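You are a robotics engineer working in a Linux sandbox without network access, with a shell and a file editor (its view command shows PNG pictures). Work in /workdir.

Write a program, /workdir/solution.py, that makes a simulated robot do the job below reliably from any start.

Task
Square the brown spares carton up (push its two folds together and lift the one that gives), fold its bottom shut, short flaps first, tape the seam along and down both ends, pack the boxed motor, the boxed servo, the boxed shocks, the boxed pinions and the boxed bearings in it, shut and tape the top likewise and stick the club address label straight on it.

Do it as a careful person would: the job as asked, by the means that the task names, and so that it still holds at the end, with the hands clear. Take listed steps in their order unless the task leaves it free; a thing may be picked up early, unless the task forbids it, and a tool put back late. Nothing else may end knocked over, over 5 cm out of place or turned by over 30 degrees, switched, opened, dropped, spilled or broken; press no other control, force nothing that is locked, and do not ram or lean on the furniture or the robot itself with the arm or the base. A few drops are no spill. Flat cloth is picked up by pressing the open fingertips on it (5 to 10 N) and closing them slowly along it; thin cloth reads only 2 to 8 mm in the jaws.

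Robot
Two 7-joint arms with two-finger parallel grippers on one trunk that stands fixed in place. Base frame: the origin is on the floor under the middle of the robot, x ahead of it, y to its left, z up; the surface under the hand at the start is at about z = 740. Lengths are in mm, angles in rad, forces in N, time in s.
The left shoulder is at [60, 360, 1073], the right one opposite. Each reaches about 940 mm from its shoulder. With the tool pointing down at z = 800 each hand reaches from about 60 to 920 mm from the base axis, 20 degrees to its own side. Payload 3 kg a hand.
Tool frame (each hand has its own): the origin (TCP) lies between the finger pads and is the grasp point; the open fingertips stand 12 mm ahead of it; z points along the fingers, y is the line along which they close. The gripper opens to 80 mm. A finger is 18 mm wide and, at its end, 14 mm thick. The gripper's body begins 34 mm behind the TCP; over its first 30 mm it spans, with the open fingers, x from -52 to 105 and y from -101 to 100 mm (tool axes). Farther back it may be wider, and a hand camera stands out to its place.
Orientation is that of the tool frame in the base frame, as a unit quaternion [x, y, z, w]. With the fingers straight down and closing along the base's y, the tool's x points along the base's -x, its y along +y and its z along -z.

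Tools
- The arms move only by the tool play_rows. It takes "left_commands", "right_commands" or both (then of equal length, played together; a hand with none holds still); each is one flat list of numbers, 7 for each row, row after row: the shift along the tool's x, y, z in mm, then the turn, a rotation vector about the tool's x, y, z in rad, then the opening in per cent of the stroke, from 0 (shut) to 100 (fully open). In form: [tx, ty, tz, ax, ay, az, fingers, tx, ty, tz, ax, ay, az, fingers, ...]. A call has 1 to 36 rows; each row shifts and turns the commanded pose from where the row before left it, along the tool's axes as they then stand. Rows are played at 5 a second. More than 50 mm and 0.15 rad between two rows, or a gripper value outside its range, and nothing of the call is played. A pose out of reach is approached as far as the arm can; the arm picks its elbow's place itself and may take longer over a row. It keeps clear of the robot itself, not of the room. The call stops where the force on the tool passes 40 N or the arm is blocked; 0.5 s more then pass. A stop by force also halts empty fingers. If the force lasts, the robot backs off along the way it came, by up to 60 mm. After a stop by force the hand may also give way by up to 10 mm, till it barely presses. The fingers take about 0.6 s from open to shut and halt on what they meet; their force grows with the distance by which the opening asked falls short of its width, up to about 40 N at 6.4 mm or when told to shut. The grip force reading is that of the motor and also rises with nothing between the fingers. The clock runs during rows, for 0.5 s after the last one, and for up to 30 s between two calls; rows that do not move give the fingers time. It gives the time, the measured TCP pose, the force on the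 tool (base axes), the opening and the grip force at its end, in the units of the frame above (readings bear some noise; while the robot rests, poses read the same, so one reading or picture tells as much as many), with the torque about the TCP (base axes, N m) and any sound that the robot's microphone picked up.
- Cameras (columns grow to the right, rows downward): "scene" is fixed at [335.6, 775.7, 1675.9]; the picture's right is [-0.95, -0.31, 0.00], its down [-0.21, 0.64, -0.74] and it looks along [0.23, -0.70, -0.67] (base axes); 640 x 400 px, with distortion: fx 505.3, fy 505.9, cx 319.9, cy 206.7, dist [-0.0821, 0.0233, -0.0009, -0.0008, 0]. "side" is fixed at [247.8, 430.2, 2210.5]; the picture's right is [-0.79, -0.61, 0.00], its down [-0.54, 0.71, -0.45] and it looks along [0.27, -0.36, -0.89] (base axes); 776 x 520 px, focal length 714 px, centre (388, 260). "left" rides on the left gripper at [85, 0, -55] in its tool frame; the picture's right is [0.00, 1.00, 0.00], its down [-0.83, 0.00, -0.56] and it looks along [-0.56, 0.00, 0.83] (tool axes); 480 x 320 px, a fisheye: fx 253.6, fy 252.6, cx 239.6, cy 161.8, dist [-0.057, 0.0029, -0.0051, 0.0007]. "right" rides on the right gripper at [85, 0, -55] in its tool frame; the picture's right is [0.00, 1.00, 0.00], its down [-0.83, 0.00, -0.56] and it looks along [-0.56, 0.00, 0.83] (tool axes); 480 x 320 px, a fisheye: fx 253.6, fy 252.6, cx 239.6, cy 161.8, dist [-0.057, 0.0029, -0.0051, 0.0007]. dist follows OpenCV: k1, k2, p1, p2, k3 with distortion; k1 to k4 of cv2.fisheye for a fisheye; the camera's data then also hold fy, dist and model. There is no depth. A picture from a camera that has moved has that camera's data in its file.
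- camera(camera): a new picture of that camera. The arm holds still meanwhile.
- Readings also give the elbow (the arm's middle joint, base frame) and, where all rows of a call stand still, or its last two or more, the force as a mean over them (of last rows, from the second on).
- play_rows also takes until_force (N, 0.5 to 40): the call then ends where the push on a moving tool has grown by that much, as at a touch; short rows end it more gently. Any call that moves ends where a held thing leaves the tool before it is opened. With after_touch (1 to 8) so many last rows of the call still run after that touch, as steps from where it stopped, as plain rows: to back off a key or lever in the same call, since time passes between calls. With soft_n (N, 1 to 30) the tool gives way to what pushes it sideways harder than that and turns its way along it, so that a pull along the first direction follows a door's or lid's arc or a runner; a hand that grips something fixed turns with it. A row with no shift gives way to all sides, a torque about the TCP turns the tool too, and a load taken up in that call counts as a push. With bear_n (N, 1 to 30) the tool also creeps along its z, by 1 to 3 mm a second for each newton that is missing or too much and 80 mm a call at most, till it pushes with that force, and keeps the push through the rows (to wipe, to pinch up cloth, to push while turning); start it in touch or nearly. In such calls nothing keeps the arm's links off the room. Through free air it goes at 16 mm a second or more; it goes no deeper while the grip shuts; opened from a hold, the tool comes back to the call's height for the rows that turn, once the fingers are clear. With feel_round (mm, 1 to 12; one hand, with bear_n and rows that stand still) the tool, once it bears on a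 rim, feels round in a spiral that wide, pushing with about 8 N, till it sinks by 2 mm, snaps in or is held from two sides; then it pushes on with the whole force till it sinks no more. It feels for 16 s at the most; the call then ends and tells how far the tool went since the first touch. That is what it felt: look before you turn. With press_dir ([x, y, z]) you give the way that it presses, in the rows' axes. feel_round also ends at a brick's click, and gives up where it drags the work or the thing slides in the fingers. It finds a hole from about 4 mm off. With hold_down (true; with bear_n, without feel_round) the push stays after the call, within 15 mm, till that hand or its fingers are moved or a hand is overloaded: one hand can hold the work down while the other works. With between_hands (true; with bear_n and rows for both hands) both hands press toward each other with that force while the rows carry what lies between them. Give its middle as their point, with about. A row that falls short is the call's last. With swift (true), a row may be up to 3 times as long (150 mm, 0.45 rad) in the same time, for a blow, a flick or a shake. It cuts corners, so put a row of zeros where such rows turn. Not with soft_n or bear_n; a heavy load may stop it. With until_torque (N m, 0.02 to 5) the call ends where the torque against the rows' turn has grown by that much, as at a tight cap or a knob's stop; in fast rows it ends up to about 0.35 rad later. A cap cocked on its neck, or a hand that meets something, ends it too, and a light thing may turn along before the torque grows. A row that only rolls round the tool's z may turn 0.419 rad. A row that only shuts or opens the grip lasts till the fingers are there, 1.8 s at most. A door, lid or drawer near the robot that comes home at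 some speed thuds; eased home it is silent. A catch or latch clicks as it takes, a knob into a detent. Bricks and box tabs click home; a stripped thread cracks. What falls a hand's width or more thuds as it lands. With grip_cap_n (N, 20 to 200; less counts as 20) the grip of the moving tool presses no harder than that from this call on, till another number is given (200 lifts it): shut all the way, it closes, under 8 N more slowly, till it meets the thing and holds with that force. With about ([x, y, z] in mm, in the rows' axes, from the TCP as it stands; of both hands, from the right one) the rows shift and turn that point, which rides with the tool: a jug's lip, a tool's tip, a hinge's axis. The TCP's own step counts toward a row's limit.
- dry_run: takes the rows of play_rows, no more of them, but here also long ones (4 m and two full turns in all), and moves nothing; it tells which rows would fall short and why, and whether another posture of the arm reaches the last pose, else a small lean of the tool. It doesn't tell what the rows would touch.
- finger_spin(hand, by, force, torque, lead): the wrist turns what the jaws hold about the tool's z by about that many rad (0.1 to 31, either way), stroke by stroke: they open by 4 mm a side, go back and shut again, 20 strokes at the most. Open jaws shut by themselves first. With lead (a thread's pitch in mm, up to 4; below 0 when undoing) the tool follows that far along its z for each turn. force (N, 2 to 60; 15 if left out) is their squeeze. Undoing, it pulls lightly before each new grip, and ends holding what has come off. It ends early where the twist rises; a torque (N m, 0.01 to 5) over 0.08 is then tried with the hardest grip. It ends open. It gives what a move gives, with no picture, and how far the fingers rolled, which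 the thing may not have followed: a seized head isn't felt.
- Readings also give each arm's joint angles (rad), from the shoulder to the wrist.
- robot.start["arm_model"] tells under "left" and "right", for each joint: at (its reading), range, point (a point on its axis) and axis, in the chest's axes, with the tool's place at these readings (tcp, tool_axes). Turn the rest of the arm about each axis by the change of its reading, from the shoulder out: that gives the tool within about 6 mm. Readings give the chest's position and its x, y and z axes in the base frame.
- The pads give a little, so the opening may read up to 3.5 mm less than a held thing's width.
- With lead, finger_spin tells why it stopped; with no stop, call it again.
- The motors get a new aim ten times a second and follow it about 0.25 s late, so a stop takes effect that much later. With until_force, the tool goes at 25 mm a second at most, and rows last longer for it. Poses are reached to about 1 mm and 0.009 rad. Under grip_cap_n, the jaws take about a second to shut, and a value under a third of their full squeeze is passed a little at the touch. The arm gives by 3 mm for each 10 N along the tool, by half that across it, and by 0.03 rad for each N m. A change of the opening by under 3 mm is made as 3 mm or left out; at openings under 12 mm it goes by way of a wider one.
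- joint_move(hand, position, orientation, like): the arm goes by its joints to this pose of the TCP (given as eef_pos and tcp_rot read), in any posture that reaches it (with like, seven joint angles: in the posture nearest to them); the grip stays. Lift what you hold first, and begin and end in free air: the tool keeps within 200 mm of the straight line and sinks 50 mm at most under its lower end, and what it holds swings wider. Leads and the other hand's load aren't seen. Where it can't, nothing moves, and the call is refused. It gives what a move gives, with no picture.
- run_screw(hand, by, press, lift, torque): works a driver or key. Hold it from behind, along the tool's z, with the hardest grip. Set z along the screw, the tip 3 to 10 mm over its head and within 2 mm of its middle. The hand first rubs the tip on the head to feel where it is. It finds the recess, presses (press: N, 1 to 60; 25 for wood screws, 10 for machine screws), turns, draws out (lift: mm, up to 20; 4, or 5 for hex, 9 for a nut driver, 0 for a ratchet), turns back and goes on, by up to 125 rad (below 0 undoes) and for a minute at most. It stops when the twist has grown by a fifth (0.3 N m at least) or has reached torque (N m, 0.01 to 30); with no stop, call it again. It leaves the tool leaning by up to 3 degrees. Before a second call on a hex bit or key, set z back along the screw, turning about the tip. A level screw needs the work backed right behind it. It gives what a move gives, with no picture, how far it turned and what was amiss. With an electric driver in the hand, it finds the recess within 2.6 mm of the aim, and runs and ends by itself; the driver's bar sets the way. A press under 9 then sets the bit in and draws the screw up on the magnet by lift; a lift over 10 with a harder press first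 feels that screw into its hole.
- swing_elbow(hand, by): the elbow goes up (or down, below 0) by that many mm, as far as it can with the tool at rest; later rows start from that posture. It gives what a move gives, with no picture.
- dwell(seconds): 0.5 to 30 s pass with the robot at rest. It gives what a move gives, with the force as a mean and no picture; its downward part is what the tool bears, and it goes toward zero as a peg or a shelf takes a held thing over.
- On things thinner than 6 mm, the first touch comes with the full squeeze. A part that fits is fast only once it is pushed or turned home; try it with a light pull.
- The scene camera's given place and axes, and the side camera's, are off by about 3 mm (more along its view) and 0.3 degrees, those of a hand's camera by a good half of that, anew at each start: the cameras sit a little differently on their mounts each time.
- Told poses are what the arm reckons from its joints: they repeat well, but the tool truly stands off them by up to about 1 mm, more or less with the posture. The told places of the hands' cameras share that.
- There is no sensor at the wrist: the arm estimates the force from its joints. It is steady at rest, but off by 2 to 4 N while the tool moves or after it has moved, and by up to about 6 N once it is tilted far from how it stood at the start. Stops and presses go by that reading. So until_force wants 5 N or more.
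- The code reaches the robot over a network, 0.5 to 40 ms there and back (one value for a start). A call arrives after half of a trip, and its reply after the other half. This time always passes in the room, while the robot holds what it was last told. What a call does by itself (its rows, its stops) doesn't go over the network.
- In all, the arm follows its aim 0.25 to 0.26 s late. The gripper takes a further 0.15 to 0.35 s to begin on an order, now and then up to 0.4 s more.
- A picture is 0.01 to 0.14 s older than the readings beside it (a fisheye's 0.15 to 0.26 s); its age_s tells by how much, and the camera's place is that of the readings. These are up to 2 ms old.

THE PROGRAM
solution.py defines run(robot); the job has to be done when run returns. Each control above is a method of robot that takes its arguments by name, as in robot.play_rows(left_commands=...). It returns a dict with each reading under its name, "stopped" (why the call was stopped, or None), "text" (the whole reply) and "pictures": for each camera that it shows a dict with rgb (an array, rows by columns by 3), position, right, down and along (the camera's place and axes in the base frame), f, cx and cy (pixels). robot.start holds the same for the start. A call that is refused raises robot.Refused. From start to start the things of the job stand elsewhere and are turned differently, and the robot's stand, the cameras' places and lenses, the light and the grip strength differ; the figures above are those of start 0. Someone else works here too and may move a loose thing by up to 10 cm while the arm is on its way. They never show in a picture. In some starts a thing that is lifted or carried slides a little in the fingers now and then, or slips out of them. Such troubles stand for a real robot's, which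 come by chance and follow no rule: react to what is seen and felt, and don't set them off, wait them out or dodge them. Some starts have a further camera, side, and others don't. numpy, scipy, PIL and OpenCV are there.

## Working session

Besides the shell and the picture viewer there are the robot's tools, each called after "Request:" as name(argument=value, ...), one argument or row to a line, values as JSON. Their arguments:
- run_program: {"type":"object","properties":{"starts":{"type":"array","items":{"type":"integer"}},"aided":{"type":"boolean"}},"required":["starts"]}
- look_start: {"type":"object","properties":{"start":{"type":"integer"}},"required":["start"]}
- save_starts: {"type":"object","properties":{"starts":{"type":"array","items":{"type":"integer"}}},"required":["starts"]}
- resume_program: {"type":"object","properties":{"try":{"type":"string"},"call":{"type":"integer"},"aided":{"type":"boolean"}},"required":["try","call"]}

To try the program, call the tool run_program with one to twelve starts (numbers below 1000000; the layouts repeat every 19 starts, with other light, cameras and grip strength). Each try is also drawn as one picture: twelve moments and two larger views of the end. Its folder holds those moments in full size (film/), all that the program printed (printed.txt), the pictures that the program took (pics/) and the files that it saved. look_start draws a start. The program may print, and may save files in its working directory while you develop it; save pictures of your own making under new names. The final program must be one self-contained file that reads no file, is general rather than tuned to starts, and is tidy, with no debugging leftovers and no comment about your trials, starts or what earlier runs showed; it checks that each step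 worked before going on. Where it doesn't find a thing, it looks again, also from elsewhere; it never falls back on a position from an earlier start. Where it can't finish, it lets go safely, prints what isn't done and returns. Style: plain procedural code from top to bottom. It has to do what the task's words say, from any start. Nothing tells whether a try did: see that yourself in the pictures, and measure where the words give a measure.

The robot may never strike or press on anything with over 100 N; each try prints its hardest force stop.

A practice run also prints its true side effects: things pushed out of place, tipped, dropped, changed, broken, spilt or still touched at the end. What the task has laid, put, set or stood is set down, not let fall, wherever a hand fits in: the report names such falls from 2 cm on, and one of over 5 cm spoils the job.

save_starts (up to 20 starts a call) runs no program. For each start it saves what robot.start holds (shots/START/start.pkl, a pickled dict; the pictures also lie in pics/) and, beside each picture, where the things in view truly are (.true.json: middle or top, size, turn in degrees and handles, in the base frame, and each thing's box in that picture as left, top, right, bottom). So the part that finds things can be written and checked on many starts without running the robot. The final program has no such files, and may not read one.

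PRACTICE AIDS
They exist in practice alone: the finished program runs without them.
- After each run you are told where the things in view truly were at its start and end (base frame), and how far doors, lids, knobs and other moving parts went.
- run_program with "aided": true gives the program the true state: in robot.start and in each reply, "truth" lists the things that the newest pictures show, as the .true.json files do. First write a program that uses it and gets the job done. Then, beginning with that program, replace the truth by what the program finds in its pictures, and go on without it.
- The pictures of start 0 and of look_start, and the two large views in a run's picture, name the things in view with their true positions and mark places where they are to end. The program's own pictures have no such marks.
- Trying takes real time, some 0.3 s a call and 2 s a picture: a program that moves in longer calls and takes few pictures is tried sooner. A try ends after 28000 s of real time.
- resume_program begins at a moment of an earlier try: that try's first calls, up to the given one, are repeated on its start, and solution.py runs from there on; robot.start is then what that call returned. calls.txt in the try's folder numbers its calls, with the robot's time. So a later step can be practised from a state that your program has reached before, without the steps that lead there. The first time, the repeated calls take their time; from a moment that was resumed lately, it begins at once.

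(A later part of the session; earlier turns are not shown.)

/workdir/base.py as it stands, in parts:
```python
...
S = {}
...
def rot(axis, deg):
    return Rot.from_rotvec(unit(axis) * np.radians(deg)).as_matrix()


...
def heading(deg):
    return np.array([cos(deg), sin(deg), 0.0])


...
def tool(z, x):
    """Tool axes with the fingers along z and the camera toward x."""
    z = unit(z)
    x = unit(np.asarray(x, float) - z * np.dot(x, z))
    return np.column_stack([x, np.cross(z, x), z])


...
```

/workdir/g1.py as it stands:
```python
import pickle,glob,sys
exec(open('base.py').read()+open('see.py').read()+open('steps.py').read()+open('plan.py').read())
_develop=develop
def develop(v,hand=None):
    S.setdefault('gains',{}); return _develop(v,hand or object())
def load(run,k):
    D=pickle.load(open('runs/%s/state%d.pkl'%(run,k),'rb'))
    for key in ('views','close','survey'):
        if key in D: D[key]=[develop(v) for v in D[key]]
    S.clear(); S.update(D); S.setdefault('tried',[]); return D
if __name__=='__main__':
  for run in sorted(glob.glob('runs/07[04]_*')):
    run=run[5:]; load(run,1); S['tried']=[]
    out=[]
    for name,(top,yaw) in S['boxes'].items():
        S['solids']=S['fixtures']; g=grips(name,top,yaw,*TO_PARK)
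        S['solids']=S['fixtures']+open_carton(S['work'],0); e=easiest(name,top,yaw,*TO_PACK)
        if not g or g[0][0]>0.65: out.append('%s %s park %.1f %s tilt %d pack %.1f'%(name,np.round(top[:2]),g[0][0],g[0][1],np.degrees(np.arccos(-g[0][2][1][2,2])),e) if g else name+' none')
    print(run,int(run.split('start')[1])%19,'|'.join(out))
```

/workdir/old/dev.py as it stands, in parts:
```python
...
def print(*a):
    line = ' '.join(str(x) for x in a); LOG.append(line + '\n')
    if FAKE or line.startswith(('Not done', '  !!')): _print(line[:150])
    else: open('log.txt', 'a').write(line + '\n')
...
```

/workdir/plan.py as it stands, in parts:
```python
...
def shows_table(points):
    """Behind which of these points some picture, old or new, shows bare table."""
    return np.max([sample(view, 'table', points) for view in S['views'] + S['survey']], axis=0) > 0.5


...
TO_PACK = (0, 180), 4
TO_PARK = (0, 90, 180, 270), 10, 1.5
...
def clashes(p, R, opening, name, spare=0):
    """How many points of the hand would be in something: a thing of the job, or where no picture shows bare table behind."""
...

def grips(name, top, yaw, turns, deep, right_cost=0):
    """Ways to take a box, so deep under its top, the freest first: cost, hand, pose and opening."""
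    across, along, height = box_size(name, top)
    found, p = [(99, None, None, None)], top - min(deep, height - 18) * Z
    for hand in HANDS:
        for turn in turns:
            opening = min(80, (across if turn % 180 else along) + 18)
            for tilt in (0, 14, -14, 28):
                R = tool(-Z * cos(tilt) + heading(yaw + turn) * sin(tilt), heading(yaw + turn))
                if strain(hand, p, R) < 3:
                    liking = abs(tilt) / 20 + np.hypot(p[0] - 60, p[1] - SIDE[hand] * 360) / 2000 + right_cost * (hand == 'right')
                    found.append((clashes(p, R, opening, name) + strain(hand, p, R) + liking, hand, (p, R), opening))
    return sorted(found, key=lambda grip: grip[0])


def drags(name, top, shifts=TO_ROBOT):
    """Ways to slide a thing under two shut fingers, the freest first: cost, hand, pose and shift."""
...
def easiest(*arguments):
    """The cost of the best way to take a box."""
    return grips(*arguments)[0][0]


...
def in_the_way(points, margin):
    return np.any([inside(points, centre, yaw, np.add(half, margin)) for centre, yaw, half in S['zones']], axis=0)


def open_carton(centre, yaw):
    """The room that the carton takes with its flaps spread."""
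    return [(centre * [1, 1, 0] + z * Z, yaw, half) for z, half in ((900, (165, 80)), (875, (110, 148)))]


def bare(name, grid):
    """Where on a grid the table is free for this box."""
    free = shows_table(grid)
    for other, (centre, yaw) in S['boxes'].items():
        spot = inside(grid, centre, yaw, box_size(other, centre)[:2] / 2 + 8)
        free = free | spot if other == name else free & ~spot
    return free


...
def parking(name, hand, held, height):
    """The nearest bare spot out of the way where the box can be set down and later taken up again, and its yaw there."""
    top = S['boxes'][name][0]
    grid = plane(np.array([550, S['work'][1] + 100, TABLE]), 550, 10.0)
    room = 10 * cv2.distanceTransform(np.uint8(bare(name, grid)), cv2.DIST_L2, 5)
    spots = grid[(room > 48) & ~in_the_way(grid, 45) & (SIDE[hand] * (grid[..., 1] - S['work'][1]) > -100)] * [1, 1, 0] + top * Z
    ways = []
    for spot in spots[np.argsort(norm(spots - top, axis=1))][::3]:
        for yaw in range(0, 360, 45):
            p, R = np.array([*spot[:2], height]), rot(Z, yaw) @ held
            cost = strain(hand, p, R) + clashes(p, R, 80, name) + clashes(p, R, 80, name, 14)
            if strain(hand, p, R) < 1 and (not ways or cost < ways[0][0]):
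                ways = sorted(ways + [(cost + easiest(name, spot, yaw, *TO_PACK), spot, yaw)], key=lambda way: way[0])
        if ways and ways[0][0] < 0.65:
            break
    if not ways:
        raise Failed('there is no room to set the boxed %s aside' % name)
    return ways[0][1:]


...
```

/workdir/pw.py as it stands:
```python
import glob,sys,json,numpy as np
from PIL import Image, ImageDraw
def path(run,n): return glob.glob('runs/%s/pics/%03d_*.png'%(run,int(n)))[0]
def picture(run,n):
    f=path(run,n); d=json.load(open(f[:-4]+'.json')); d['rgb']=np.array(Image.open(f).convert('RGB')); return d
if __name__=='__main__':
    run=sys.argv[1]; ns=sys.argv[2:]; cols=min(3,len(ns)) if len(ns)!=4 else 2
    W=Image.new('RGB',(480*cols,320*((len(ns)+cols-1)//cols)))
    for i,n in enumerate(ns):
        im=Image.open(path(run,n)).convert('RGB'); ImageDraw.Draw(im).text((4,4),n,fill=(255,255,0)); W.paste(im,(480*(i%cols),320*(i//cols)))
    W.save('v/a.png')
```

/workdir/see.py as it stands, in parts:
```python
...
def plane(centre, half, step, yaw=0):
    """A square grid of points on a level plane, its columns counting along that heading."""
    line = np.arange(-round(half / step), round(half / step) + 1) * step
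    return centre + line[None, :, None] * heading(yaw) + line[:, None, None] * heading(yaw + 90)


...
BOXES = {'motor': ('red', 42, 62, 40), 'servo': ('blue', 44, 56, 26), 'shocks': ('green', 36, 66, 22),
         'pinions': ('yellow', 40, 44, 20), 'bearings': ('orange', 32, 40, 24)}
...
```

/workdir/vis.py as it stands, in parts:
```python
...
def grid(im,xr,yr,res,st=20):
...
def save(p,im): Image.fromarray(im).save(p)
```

```bash
cd /workdir; cat > h17.py <<'E'
from g1 import *
from g1 import _develop
from pw import picture,path
from PIL import Image
run='107_start227'
S.update(gains={},views=[],tried=[],parked=[],boxes={},solids=[])
def V(n): return _develop(picture(run,n),'left' if 'left' in path(run,n) else 'right')
S['survey']=[V(n) for n in (4,5,9,10)]; S['views']=[V(n) for n in (17,35,55,74,92,108)]
p=np.array([521,480,758.])
for cam in range(0,360,45):
    R=tool(-Z,heading(cam)); print(cam,[clashes(p,R,58,'bearings',s) for s in (0,7,14)])
tiles=[]
for z in (740,790,803,830):
    g=plane(np.array([550,380,z]),200,2.0); im=np.dstack([np.uint8(255*shows_table(g))]*3)[::-1].copy()
    cv2.rectangle(im,(int((563-350)/2),int((580-458)/2)),(int((603-350)/2),int((580-372)/2)),(255,0,0),1); cv2.circle(im,(int((521-350)/2),int((580-480)/2)),3,(0,0,255),-1)
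    tiles.append(cv2.resize(im,(360,360)))
a=np.hstack(tiles); b=np.hstack([picture(run,n)['rgb'] for n in (9,467,445)])
Image.fromarray(np.vstack([a,b])).save('v/a.png')
E
python3 h17.py
```

```text
0 [np.int64(8), np.int64(8), np.int64(8)]
45 [np.int64(11), np.int64(10), np.int64(14)]
90 [np.int64(14), np.int64(15), np.int64(17)]
135 [np.int64(10), np.int64(11), np.int64(14)]
180 [np.int64(0), np.int64(0), np.int64(2)]
225 [np.int64(8), np.int64(7), np.int64(11)]
270 [np.int64(14), np.int64(15), np.int64(17)]
315 [np.int64(14), np.int64(14), np.int64(17)]
```

View /workdir/v/a.png

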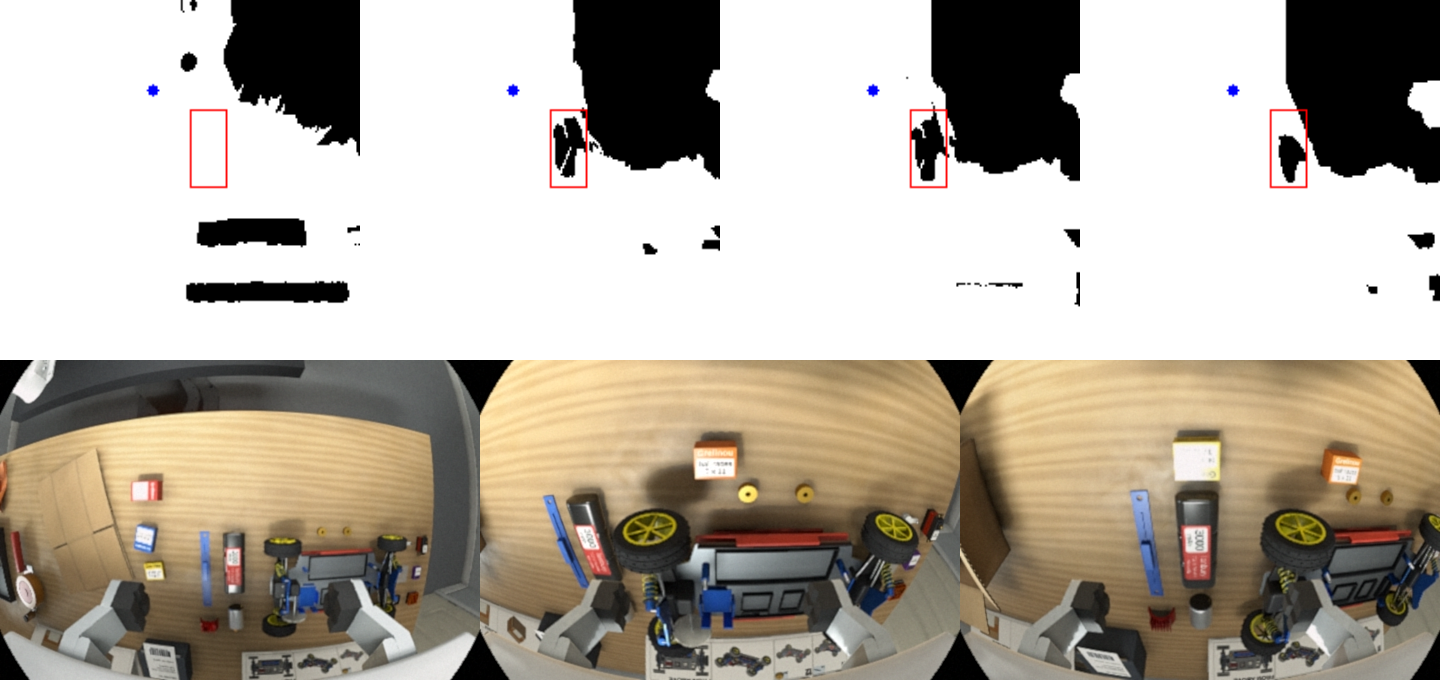

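```bash
cd /workdir; python3 - <<'E'
s=open('plan.py').read()
s=s.replace("def grips(name, top, yaw, turns, deep, right_cost=0):","def grips(name, top, yaw, turns, deep, right_cost=0, spare=0):")
s=s.replace("found.append((clashes(p, R, opening, name) + strain","found.append((clashes(p, R, opening, name, spare) + strain")
s=s.replace("spots = grid[(room > 48)","spots = grid[(room > 58)")
s=s.replace("cost + easiest(name, spot, yaw, *TO_PACK), spot","cost + easiest(name, spot, yaw, *TO_PACK, 0, 16), spot")
open('plan.py','w').write(s)
E
cat > h18.py <<'E'
import g1,time
from g1 import *
cv2.setNumThreads(1)
seen={}
for run in sorted(glob.glob('runs/09*_start*')+glob.glob('runs/111_*'),reverse=True):
    if glob.glob(run+'/state1.pkl'): seen.setdefault(int(run.split('start')[1])%19,run[5:])
for lay,run in sorted(seen.items())[int(sys.argv[1])::2]:
    D=load(run,1); S['tried']=[]; out=[]; t0=time.time()
    wheel=D['T'].get('rear left buggy wheel',{}).get('centre')
    for _ in range(8):
        S['solids'] = S['fixtures'] + open_carton(S['work'], 0)
        names = [name for name, (top, yaw) in S['boxes'].items() if in_the_way(top, 36) or (name not in S['parked'] and easiest(name, top, yaw, *TO_PACK) > 0.65)]
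        if not names: break
        S['solids'] = S['fixtures']
        name=min(names, key=lambda name: easiest(name, *S['boxes'][name], *TO_PARK))
        top,yaw=S['boxes'][name]
        if easiest(name,top,yaw,*TO_PARK)>4: top=top+drags(name,top)[0][3]; S['boxes'][name]=top,yaw
        _,hand,(p,R),_=grips(name,top,yaw,*TO_PARK)[0]
        S['solids'] = S['fixtures'] + open_carton(S['work'], 0)
        held=rot(Z,-yaw)@R
        spot,y2=parking(name,hand,held,p[2]); S['boxes'][name]=spot,y2; S['parked'].append(name)
        c=clashes(np.array([*spot[:2],p[2]]),rot(Z,y2)@held,80,name,14)
        out.append('%s%s(%d,%d)c%d'%(name[:2],'R'*(hand=='right'),spot[0],spot[1],c))
    S['solids'] = S['fixtures'] + open_carton(S['work'], 0)
    print(lay,run,' '.join(out),'| pack',[round(float(easiest(n,*S['boxes'][n],*TO_PACK,0,10)),1) for n in BOXES],'wheel',wheel and wheel[:2],'%.0fs'%(time.time()-t0),flush=True)
E
timeout 500 python3 h18.py 0 > o0.txt 2>&1 & timeout 500 python3 h18.py 1 > o1.txt 2>&1; wait; cat o0.txt o1.txt
```

```text
0 092_start190 pi(500,268)c0 be(420,218)c0 se(440,338)c0 sh(450,468)c0 mo(460,568)c0 | pack [0.2, 0.2, 0.2, 0.2, 0.2] wheel [583.0, 415.0] 4s
2 099_start192 pi(440,264)c0 be(490,364)c0 mo(380,184)c0 sh(450,554)c0 se(430,434)c0 | pack [0.2, 0.2, 0.2, 0.2, 0.2] wheel None 4s
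4 099_start194 be(350,64)c0 pi(420,174)c0 shR(750,-275)c11 se(410,264)c0 mo(430,364)c0 | pack [0.2, 0.2, 10.3, 0.2, 0.2] wheel None 3s
6 099_start196 se(450,227)c0 sh(460,327)c0 mo(470,427)c0 be(440,517)c0 pi(380,127)c0 | pack [0.2, 0.2, 0.2, 13.9, 0.2] wheel None 4s
8 097_start198 pi(380,255)c0 sh(430,345)c0 mo(410,525)c0 se(350,145)c0 be(350,345)c3 | pack [0.2, 1.2, 0.2, 0.3, 4.5] wheel [533.0, 415.0] 5s
10 097_start200 pi(390,194)c0 sh(410,284)c0 mo(430,384)c0 se(400,524)c0 beR(350,-445)c25 | pack [0.2, 0.2, 0.2, 0.2, 25.6] wheel [533.0, 365.0] 4s
12 092_start202 pi(430,250)c0 be(440,350)c0 sh(430,440)c0 se(340,270)c3 mo(350,440)c7 | pack [6.9, 0.8, 0.2, 0.2, 0.2] wheel [533.0, 365.0] 4s
14 092_start223 pi(410,110)c0 se(430,200)c0 be(430,310)c0 sh(410,400)c0 mo(330,220)c1 | pack [0.9, 0.2, 0.2, 0.2, 0.2] wheel [533.0, 315.0] 7s
16 111_start225 be(390,350)c0 se(400,530)c0 sh(440,420)c0 mo(350,270)c0 pi(330,140)c0 | pack [0.9, 0.2, 0.2, 0.2, 0.4] wheel [533.0, 415.0] 7s
18 111_start227 pi(450,270)c0 se(440,370)c0 sh(490,460)c0 mo(440,560)c0 be(380,210)c0 | pack [0.2, 0.2, 1.2, 0.2, 0.2] wheel [583.0, 415.0] 4s
1 099_start191 mo(430,167)c0 se(350,67)c0 pi(410,267)c0 sh(410,357)c0 be(400,457)c0 | pack [0.2, 0.2, 0.2, 0.2, 0.2] wheel None 3s
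3 099_start193 mo(460,280)c0 be(490,370)c0 se(480,460)c0 sh(500,570)c0 pi(420,560)c9 | pack [0.2, 0.2, 0.2, 8.6, 0.2] wheel None 3s
5 099_start195 be(340,130)c0 se(410,260)c0 sh(440,360)c0 pi(400,470)c0 mo(440,570)c0 | pack [0.9, 0.2, 0.2, 0.2, 0.2] wheel None 3s
7 099_start197 pi(350,65)c0 mo(400,165)c0 se(430,265)c0 beR(360,-364)c0 sh(410,365)c0 | pack [0.2, 0.2, 0.2, 0.2, 13.2] wheel None 5s
9 092_start199 sh(380,140)c0 mo(500,160)c0 be(470,240)c0 pi(490,320)c0 se(450,420)c0 | pack [0.2, 0.2, 0.9, 0.2, 0.2] wheel [583.0, 315.0] 4s
11 097_start220 pi(400,170)c0 shR(720,-360)c2 se(420,270)c0 mo(340,90)c0 beR(410,-510)c5 | pack [0.2, 0.2, 2.3, 1.2, 4.6] wheel [533.0, 265.0] 6s
13 099_start203 be(460,310)c0 mo(480,420)c0 se(480,540)c0 pi(570,480)c10 sh(390,370)c14 | pack [0.2, 0.2, 29.4, 14.3, 0.2] wheel None 3s
15 099_start205 pi(410,300)c0 beR(370,-340)c4 mo(420,430)c0 sh(400,540)c0 se(320,200)c4 | pack [0.2, 4.9, 0.9, 0.2, 3.9] wheel None 4s
17 099_start207 pi(420,253)c0 mo(410,363)c0 se(400,463)c0 sh(350,193)c2 be(340,293)c5 | pack [0.2, 0.2, 14.9, 0.2, 15.8] wheel None 6s
```

```bash
cd /workdir; cp plan.py plan_try.py; run() { timeout 500 python3 h18.py 0 > o0.txt 2>&1 & timeout 500 python3 h18.py 1 > o1.txt 2>&1; wait; cat o0.txt o1.txt | sed 's/ [0-9]*_start[0-9]*//; s/wheel.*//' | sort -n; }; cp old/v107/plan.py plan.py; sed -i 's/right_cost=0):/right_cost=0, spare=0):/; s/clashes(p, R, opening, name) + strain/clashes(p, R, opening, name, spare) + strain/' plan.py; echo BASE; run; cp plan_try.py plan.py; sed -i 's/room > 58/room > 55/; s/TO_PACK, 0, 16)/TO_PACK, 0, 12)/; s|box_size(other, centre)\[:2\] / 2 + 8)|box_size(other, centre)[:2] / 2 + 8 * (other == name))|' plan.py; echo NEW; run
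```

```text
BASE
0 pi(450,218)c0 be(470,298)c0 se(430,358)c0 sh(460,468)c0 mo(380,128)c0 | pack [0.9, 3.2, 1.9, 0.2, 0.2] 
1 mo(460,167)c0 se(370,77)c0 pi(410,267)c0 sh(400,377)c0 be(400,477)c0 | pack [0.9, 0.2, 0.2, 0.2, 0.2] 
2 pi(450,274)c0 be(490,364)c0 mo(380,154)c0 sh(430,414)c0 se(460,484)c0 | pack [0.2, 0.2, 0.2, 1.9, 0.2] 
3 mo(460,280)c0 be(490,370)c0 se(500,450)c0 sh(510,550)c0 pi(440,520)c4 | pack [0.2, 0.2, 0.2, 3.9, 0.2] 
4 be(350,64)c0 pi(430,164)c0 shR(720,-315)c11 se(400,234)c0 mo(430,334)c0 | pack [0.2, 1.2, 7.3, 0.2, 0.2] 
5 be(350,140)c0 se(410,260)c0 sh(420,350)c0 pi(390,440)c0 mo(440,490)c0 | pack [0.9, 1.2, 0.2, 0.2, 0.2] 
6 se(430,217)c0 sh(460,307)c0 mo(380,307)c0 be(460,407)c0 pi(420,467)c0 | pack [0.6, 1.9, 0.2, 0.9, 0.2] 
7 pi(350,65)c0 mo(420,165)c0 se(390,255)c0 beR(370,-334)c0 sh(410,345)c0 | pack [0.2, 0.2, 0.2, 0.2, 9.9] 
8 pi(410,235)c0 sh(420,315)c0 mo(390,395)c0 se(370,145)c0 be(410,525)c0 | pack [0.4, 1.2, 0.2, 1.2, 0.9] 
9 sh(380,120)c0 mo(500,160)c0 be(480,240)c0 pi(370,220)c0 se(480,320)c0 | pack [0.2, 0.9, 0.9, 0.9, 0.2] 
10 pi(400,204)c0 sh(410,284)c0 mo(440,374)c0 se(400,474)c0 beR(360,-435)c17 | pack [0.2, 0.2, 0.2, 0.2, 23.6] 
11 pi(440,150)c0 shR(720,-360)c2 se(370,200)c0 mo(380,90)c0 beR(390,-510)c5 | pack [0.9, 0.9, 2.3, 0.9, 3.6] 
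12 pi(430,250)c0 be(360,210)c0 sh(390,320)c0 se(380,410)c0 mo(420,510)c0 | pack [0.2, 0.9, 0.4, 0.2, 0.3] 
13 be(460,310)c0 mo(470,390)c0 se(490,460)c0 pi(460,550)c0 sh(540,580)c4 | pack [3.2, 0.2, 4.0, 0.9, 0.2] 
14 pi(420,110)c0 se(330,-40)c0 be(460,180)c0 sh(380,190)c0 mo(350,100)c0 | pack [0.2, 0.9, 1.9, 0.2, 0.2] 
15 pi(420,310)c0 beR(380,-340)c4 mo(410,410)c0 sh(450,480)c0 se(400,570)c0 | pack [0.2, 0.2, 0.2, 0.2, 1.9] 
16 be(400,330)c0 se(420,400)c0 sh(380,150)c0 mo(420,500)c0 pi(400,580)c0 | pack [0.2, 1.2, 0.9, 0.2, 7.2] 
17 pi(420,253)c0 mo(410,333)c0 se(390,423)c0 sh(410,513)c0 be(340,203)c1 | pack [0.2, 0.3, 0.2, 0.2, 16.9] 
18 pi(460,270)c0 se(460,350)c0 sh(380,230)c0 mo(420,420)c0 be(440,510)c0 | pack [1.6, 0.9, 0.2, 0.2, 0.2] 
NEW
0 pi(460,228)c0 be(460,308)c0 se(450,398)c0 sh(440,508)c0 mo(390,268)c0 | pack [0.2, 0.2, 0.2, 0.2, 0.2] 
1 mo(460,167)c0 se(370,77)c0 pi(420,257)c0 sh(390,337)c0 be(400,427)c0 | pack [0.9, 0.2, 0.4, 0.2, 0.2] 
2 pi(440,284)c0 be(480,354)c0 mo(380,184)c0 sh(460,424)c0 se(440,514)c0 | pack [0.2, 0.2, 0.2, 0.2, 0.2] 
3 mo(460,280)c0 be(490,380)c0 se(500,460)c0 sh(490,550)c0 pi(560,360)c1 | pack [0.2, 0.2, 0.2, 4.0, 0.9] 
4 be(350,64)c0 pi(450,194)c0 shR(740,-315)c9 se(400,274)c0 mo(380,134)c0 | pack [0.2, 0.2, 9.3, 0.2, 6.6] 
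5 be(340,130)c0 se(410,260)c0 sh(450,330)c0 pi(390,400)c0 mo(350,210)c0 | pack [0.5, 0.2, 0.2, 0.4, 0.2] 
6 se(440,217)c0 sh(470,307)c0 mo(390,287)c0 be(460,397)c0 pi(460,477)c0 | pack [0.2, 0.2, 0.2, 0.2, 0.2] 
7 pi(350,65)c0 mo(430,175)c0 se(390,245)c0 beR(360,-344)c0 sh(420,345)c0 | pack [0.2, 0.2, 0.2, 0.2, 12.1] 
8 pi(370,255)c0 sh(380,165)c0 mo(410,325)c0 se(420,425)c0 be(400,505)c0 | pack [0.2, 0.2, 0.2, 0.5, 0.2] 
9 sh(430,150)c0 mo(470,220)c0 be(470,310)c0 pi(380,300)c0 se(440,390)c0 | pack [0.2, 0.2, 0.2, 0.5, 0.2] 
10 pi(440,234)c0 sh(400,304)c0 mo(380,194)c0 se(390,424)c0 beR(350,-445)c25 | pack [0.2, 0.3, 0.2, 5.2, 25.6] 
11 pi(400,190)c0 shR(720,-360)c2 se(410,270)c0 mo(460,140)c0 beR(410,-510)c5 | pack [0.2, 0.2, 2.3, 6.2, 4.6] 
12 pi(420,250)c0 be(430,340)c0 sh(390,400)c0 se(410,500)c0 mo(360,290)c3 | pack [4.0, 0.2, 0.4, 0.2, 0.2] 
13 be(460,310)c0 mo(540,380)c0 se(480,530)c0 pi(440,440)c3 sh(530,460)c7 | pack [2.2, 0.9, 2.2, 3.2, 0.2] 
14 pi(400,90)c0 se(330,40)c0 be(440,170)c0 sh(400,230)c0 mo(340,140)c0 | pack [0.2, 0.2, 0.2, 10.2, 5.2] 
15 pi(410,310)c0 beR(390,-350)c4 mo(400,400)c0 sh(450,460)c0 se(400,530)c0 | pack [0.2, 0.2, 1.2, 0.2, 4.9] 
16 be(400,390)c0 se(400,490)c0 sh(360,140)c0 mo(420,310)c0 pi(440,570)c0 | pack [0.2, 0.2, 0.9, 0.2, 0.2] 
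17 pi(420,253)c0 mo(400,333)c0 se(390,423)c0 sh(400,523)c0 be(450,473)c6 | pack [0.2, 5.3, 0.2, 0.2, 11.2] 
18 pi(460,270)c0 se(430,350)c0 sh(380,210)c0 mo(460,440)c0 be(470,530)c0 | pack [0.2, 0.2, 0.2, 5.2, 0.2] 
```

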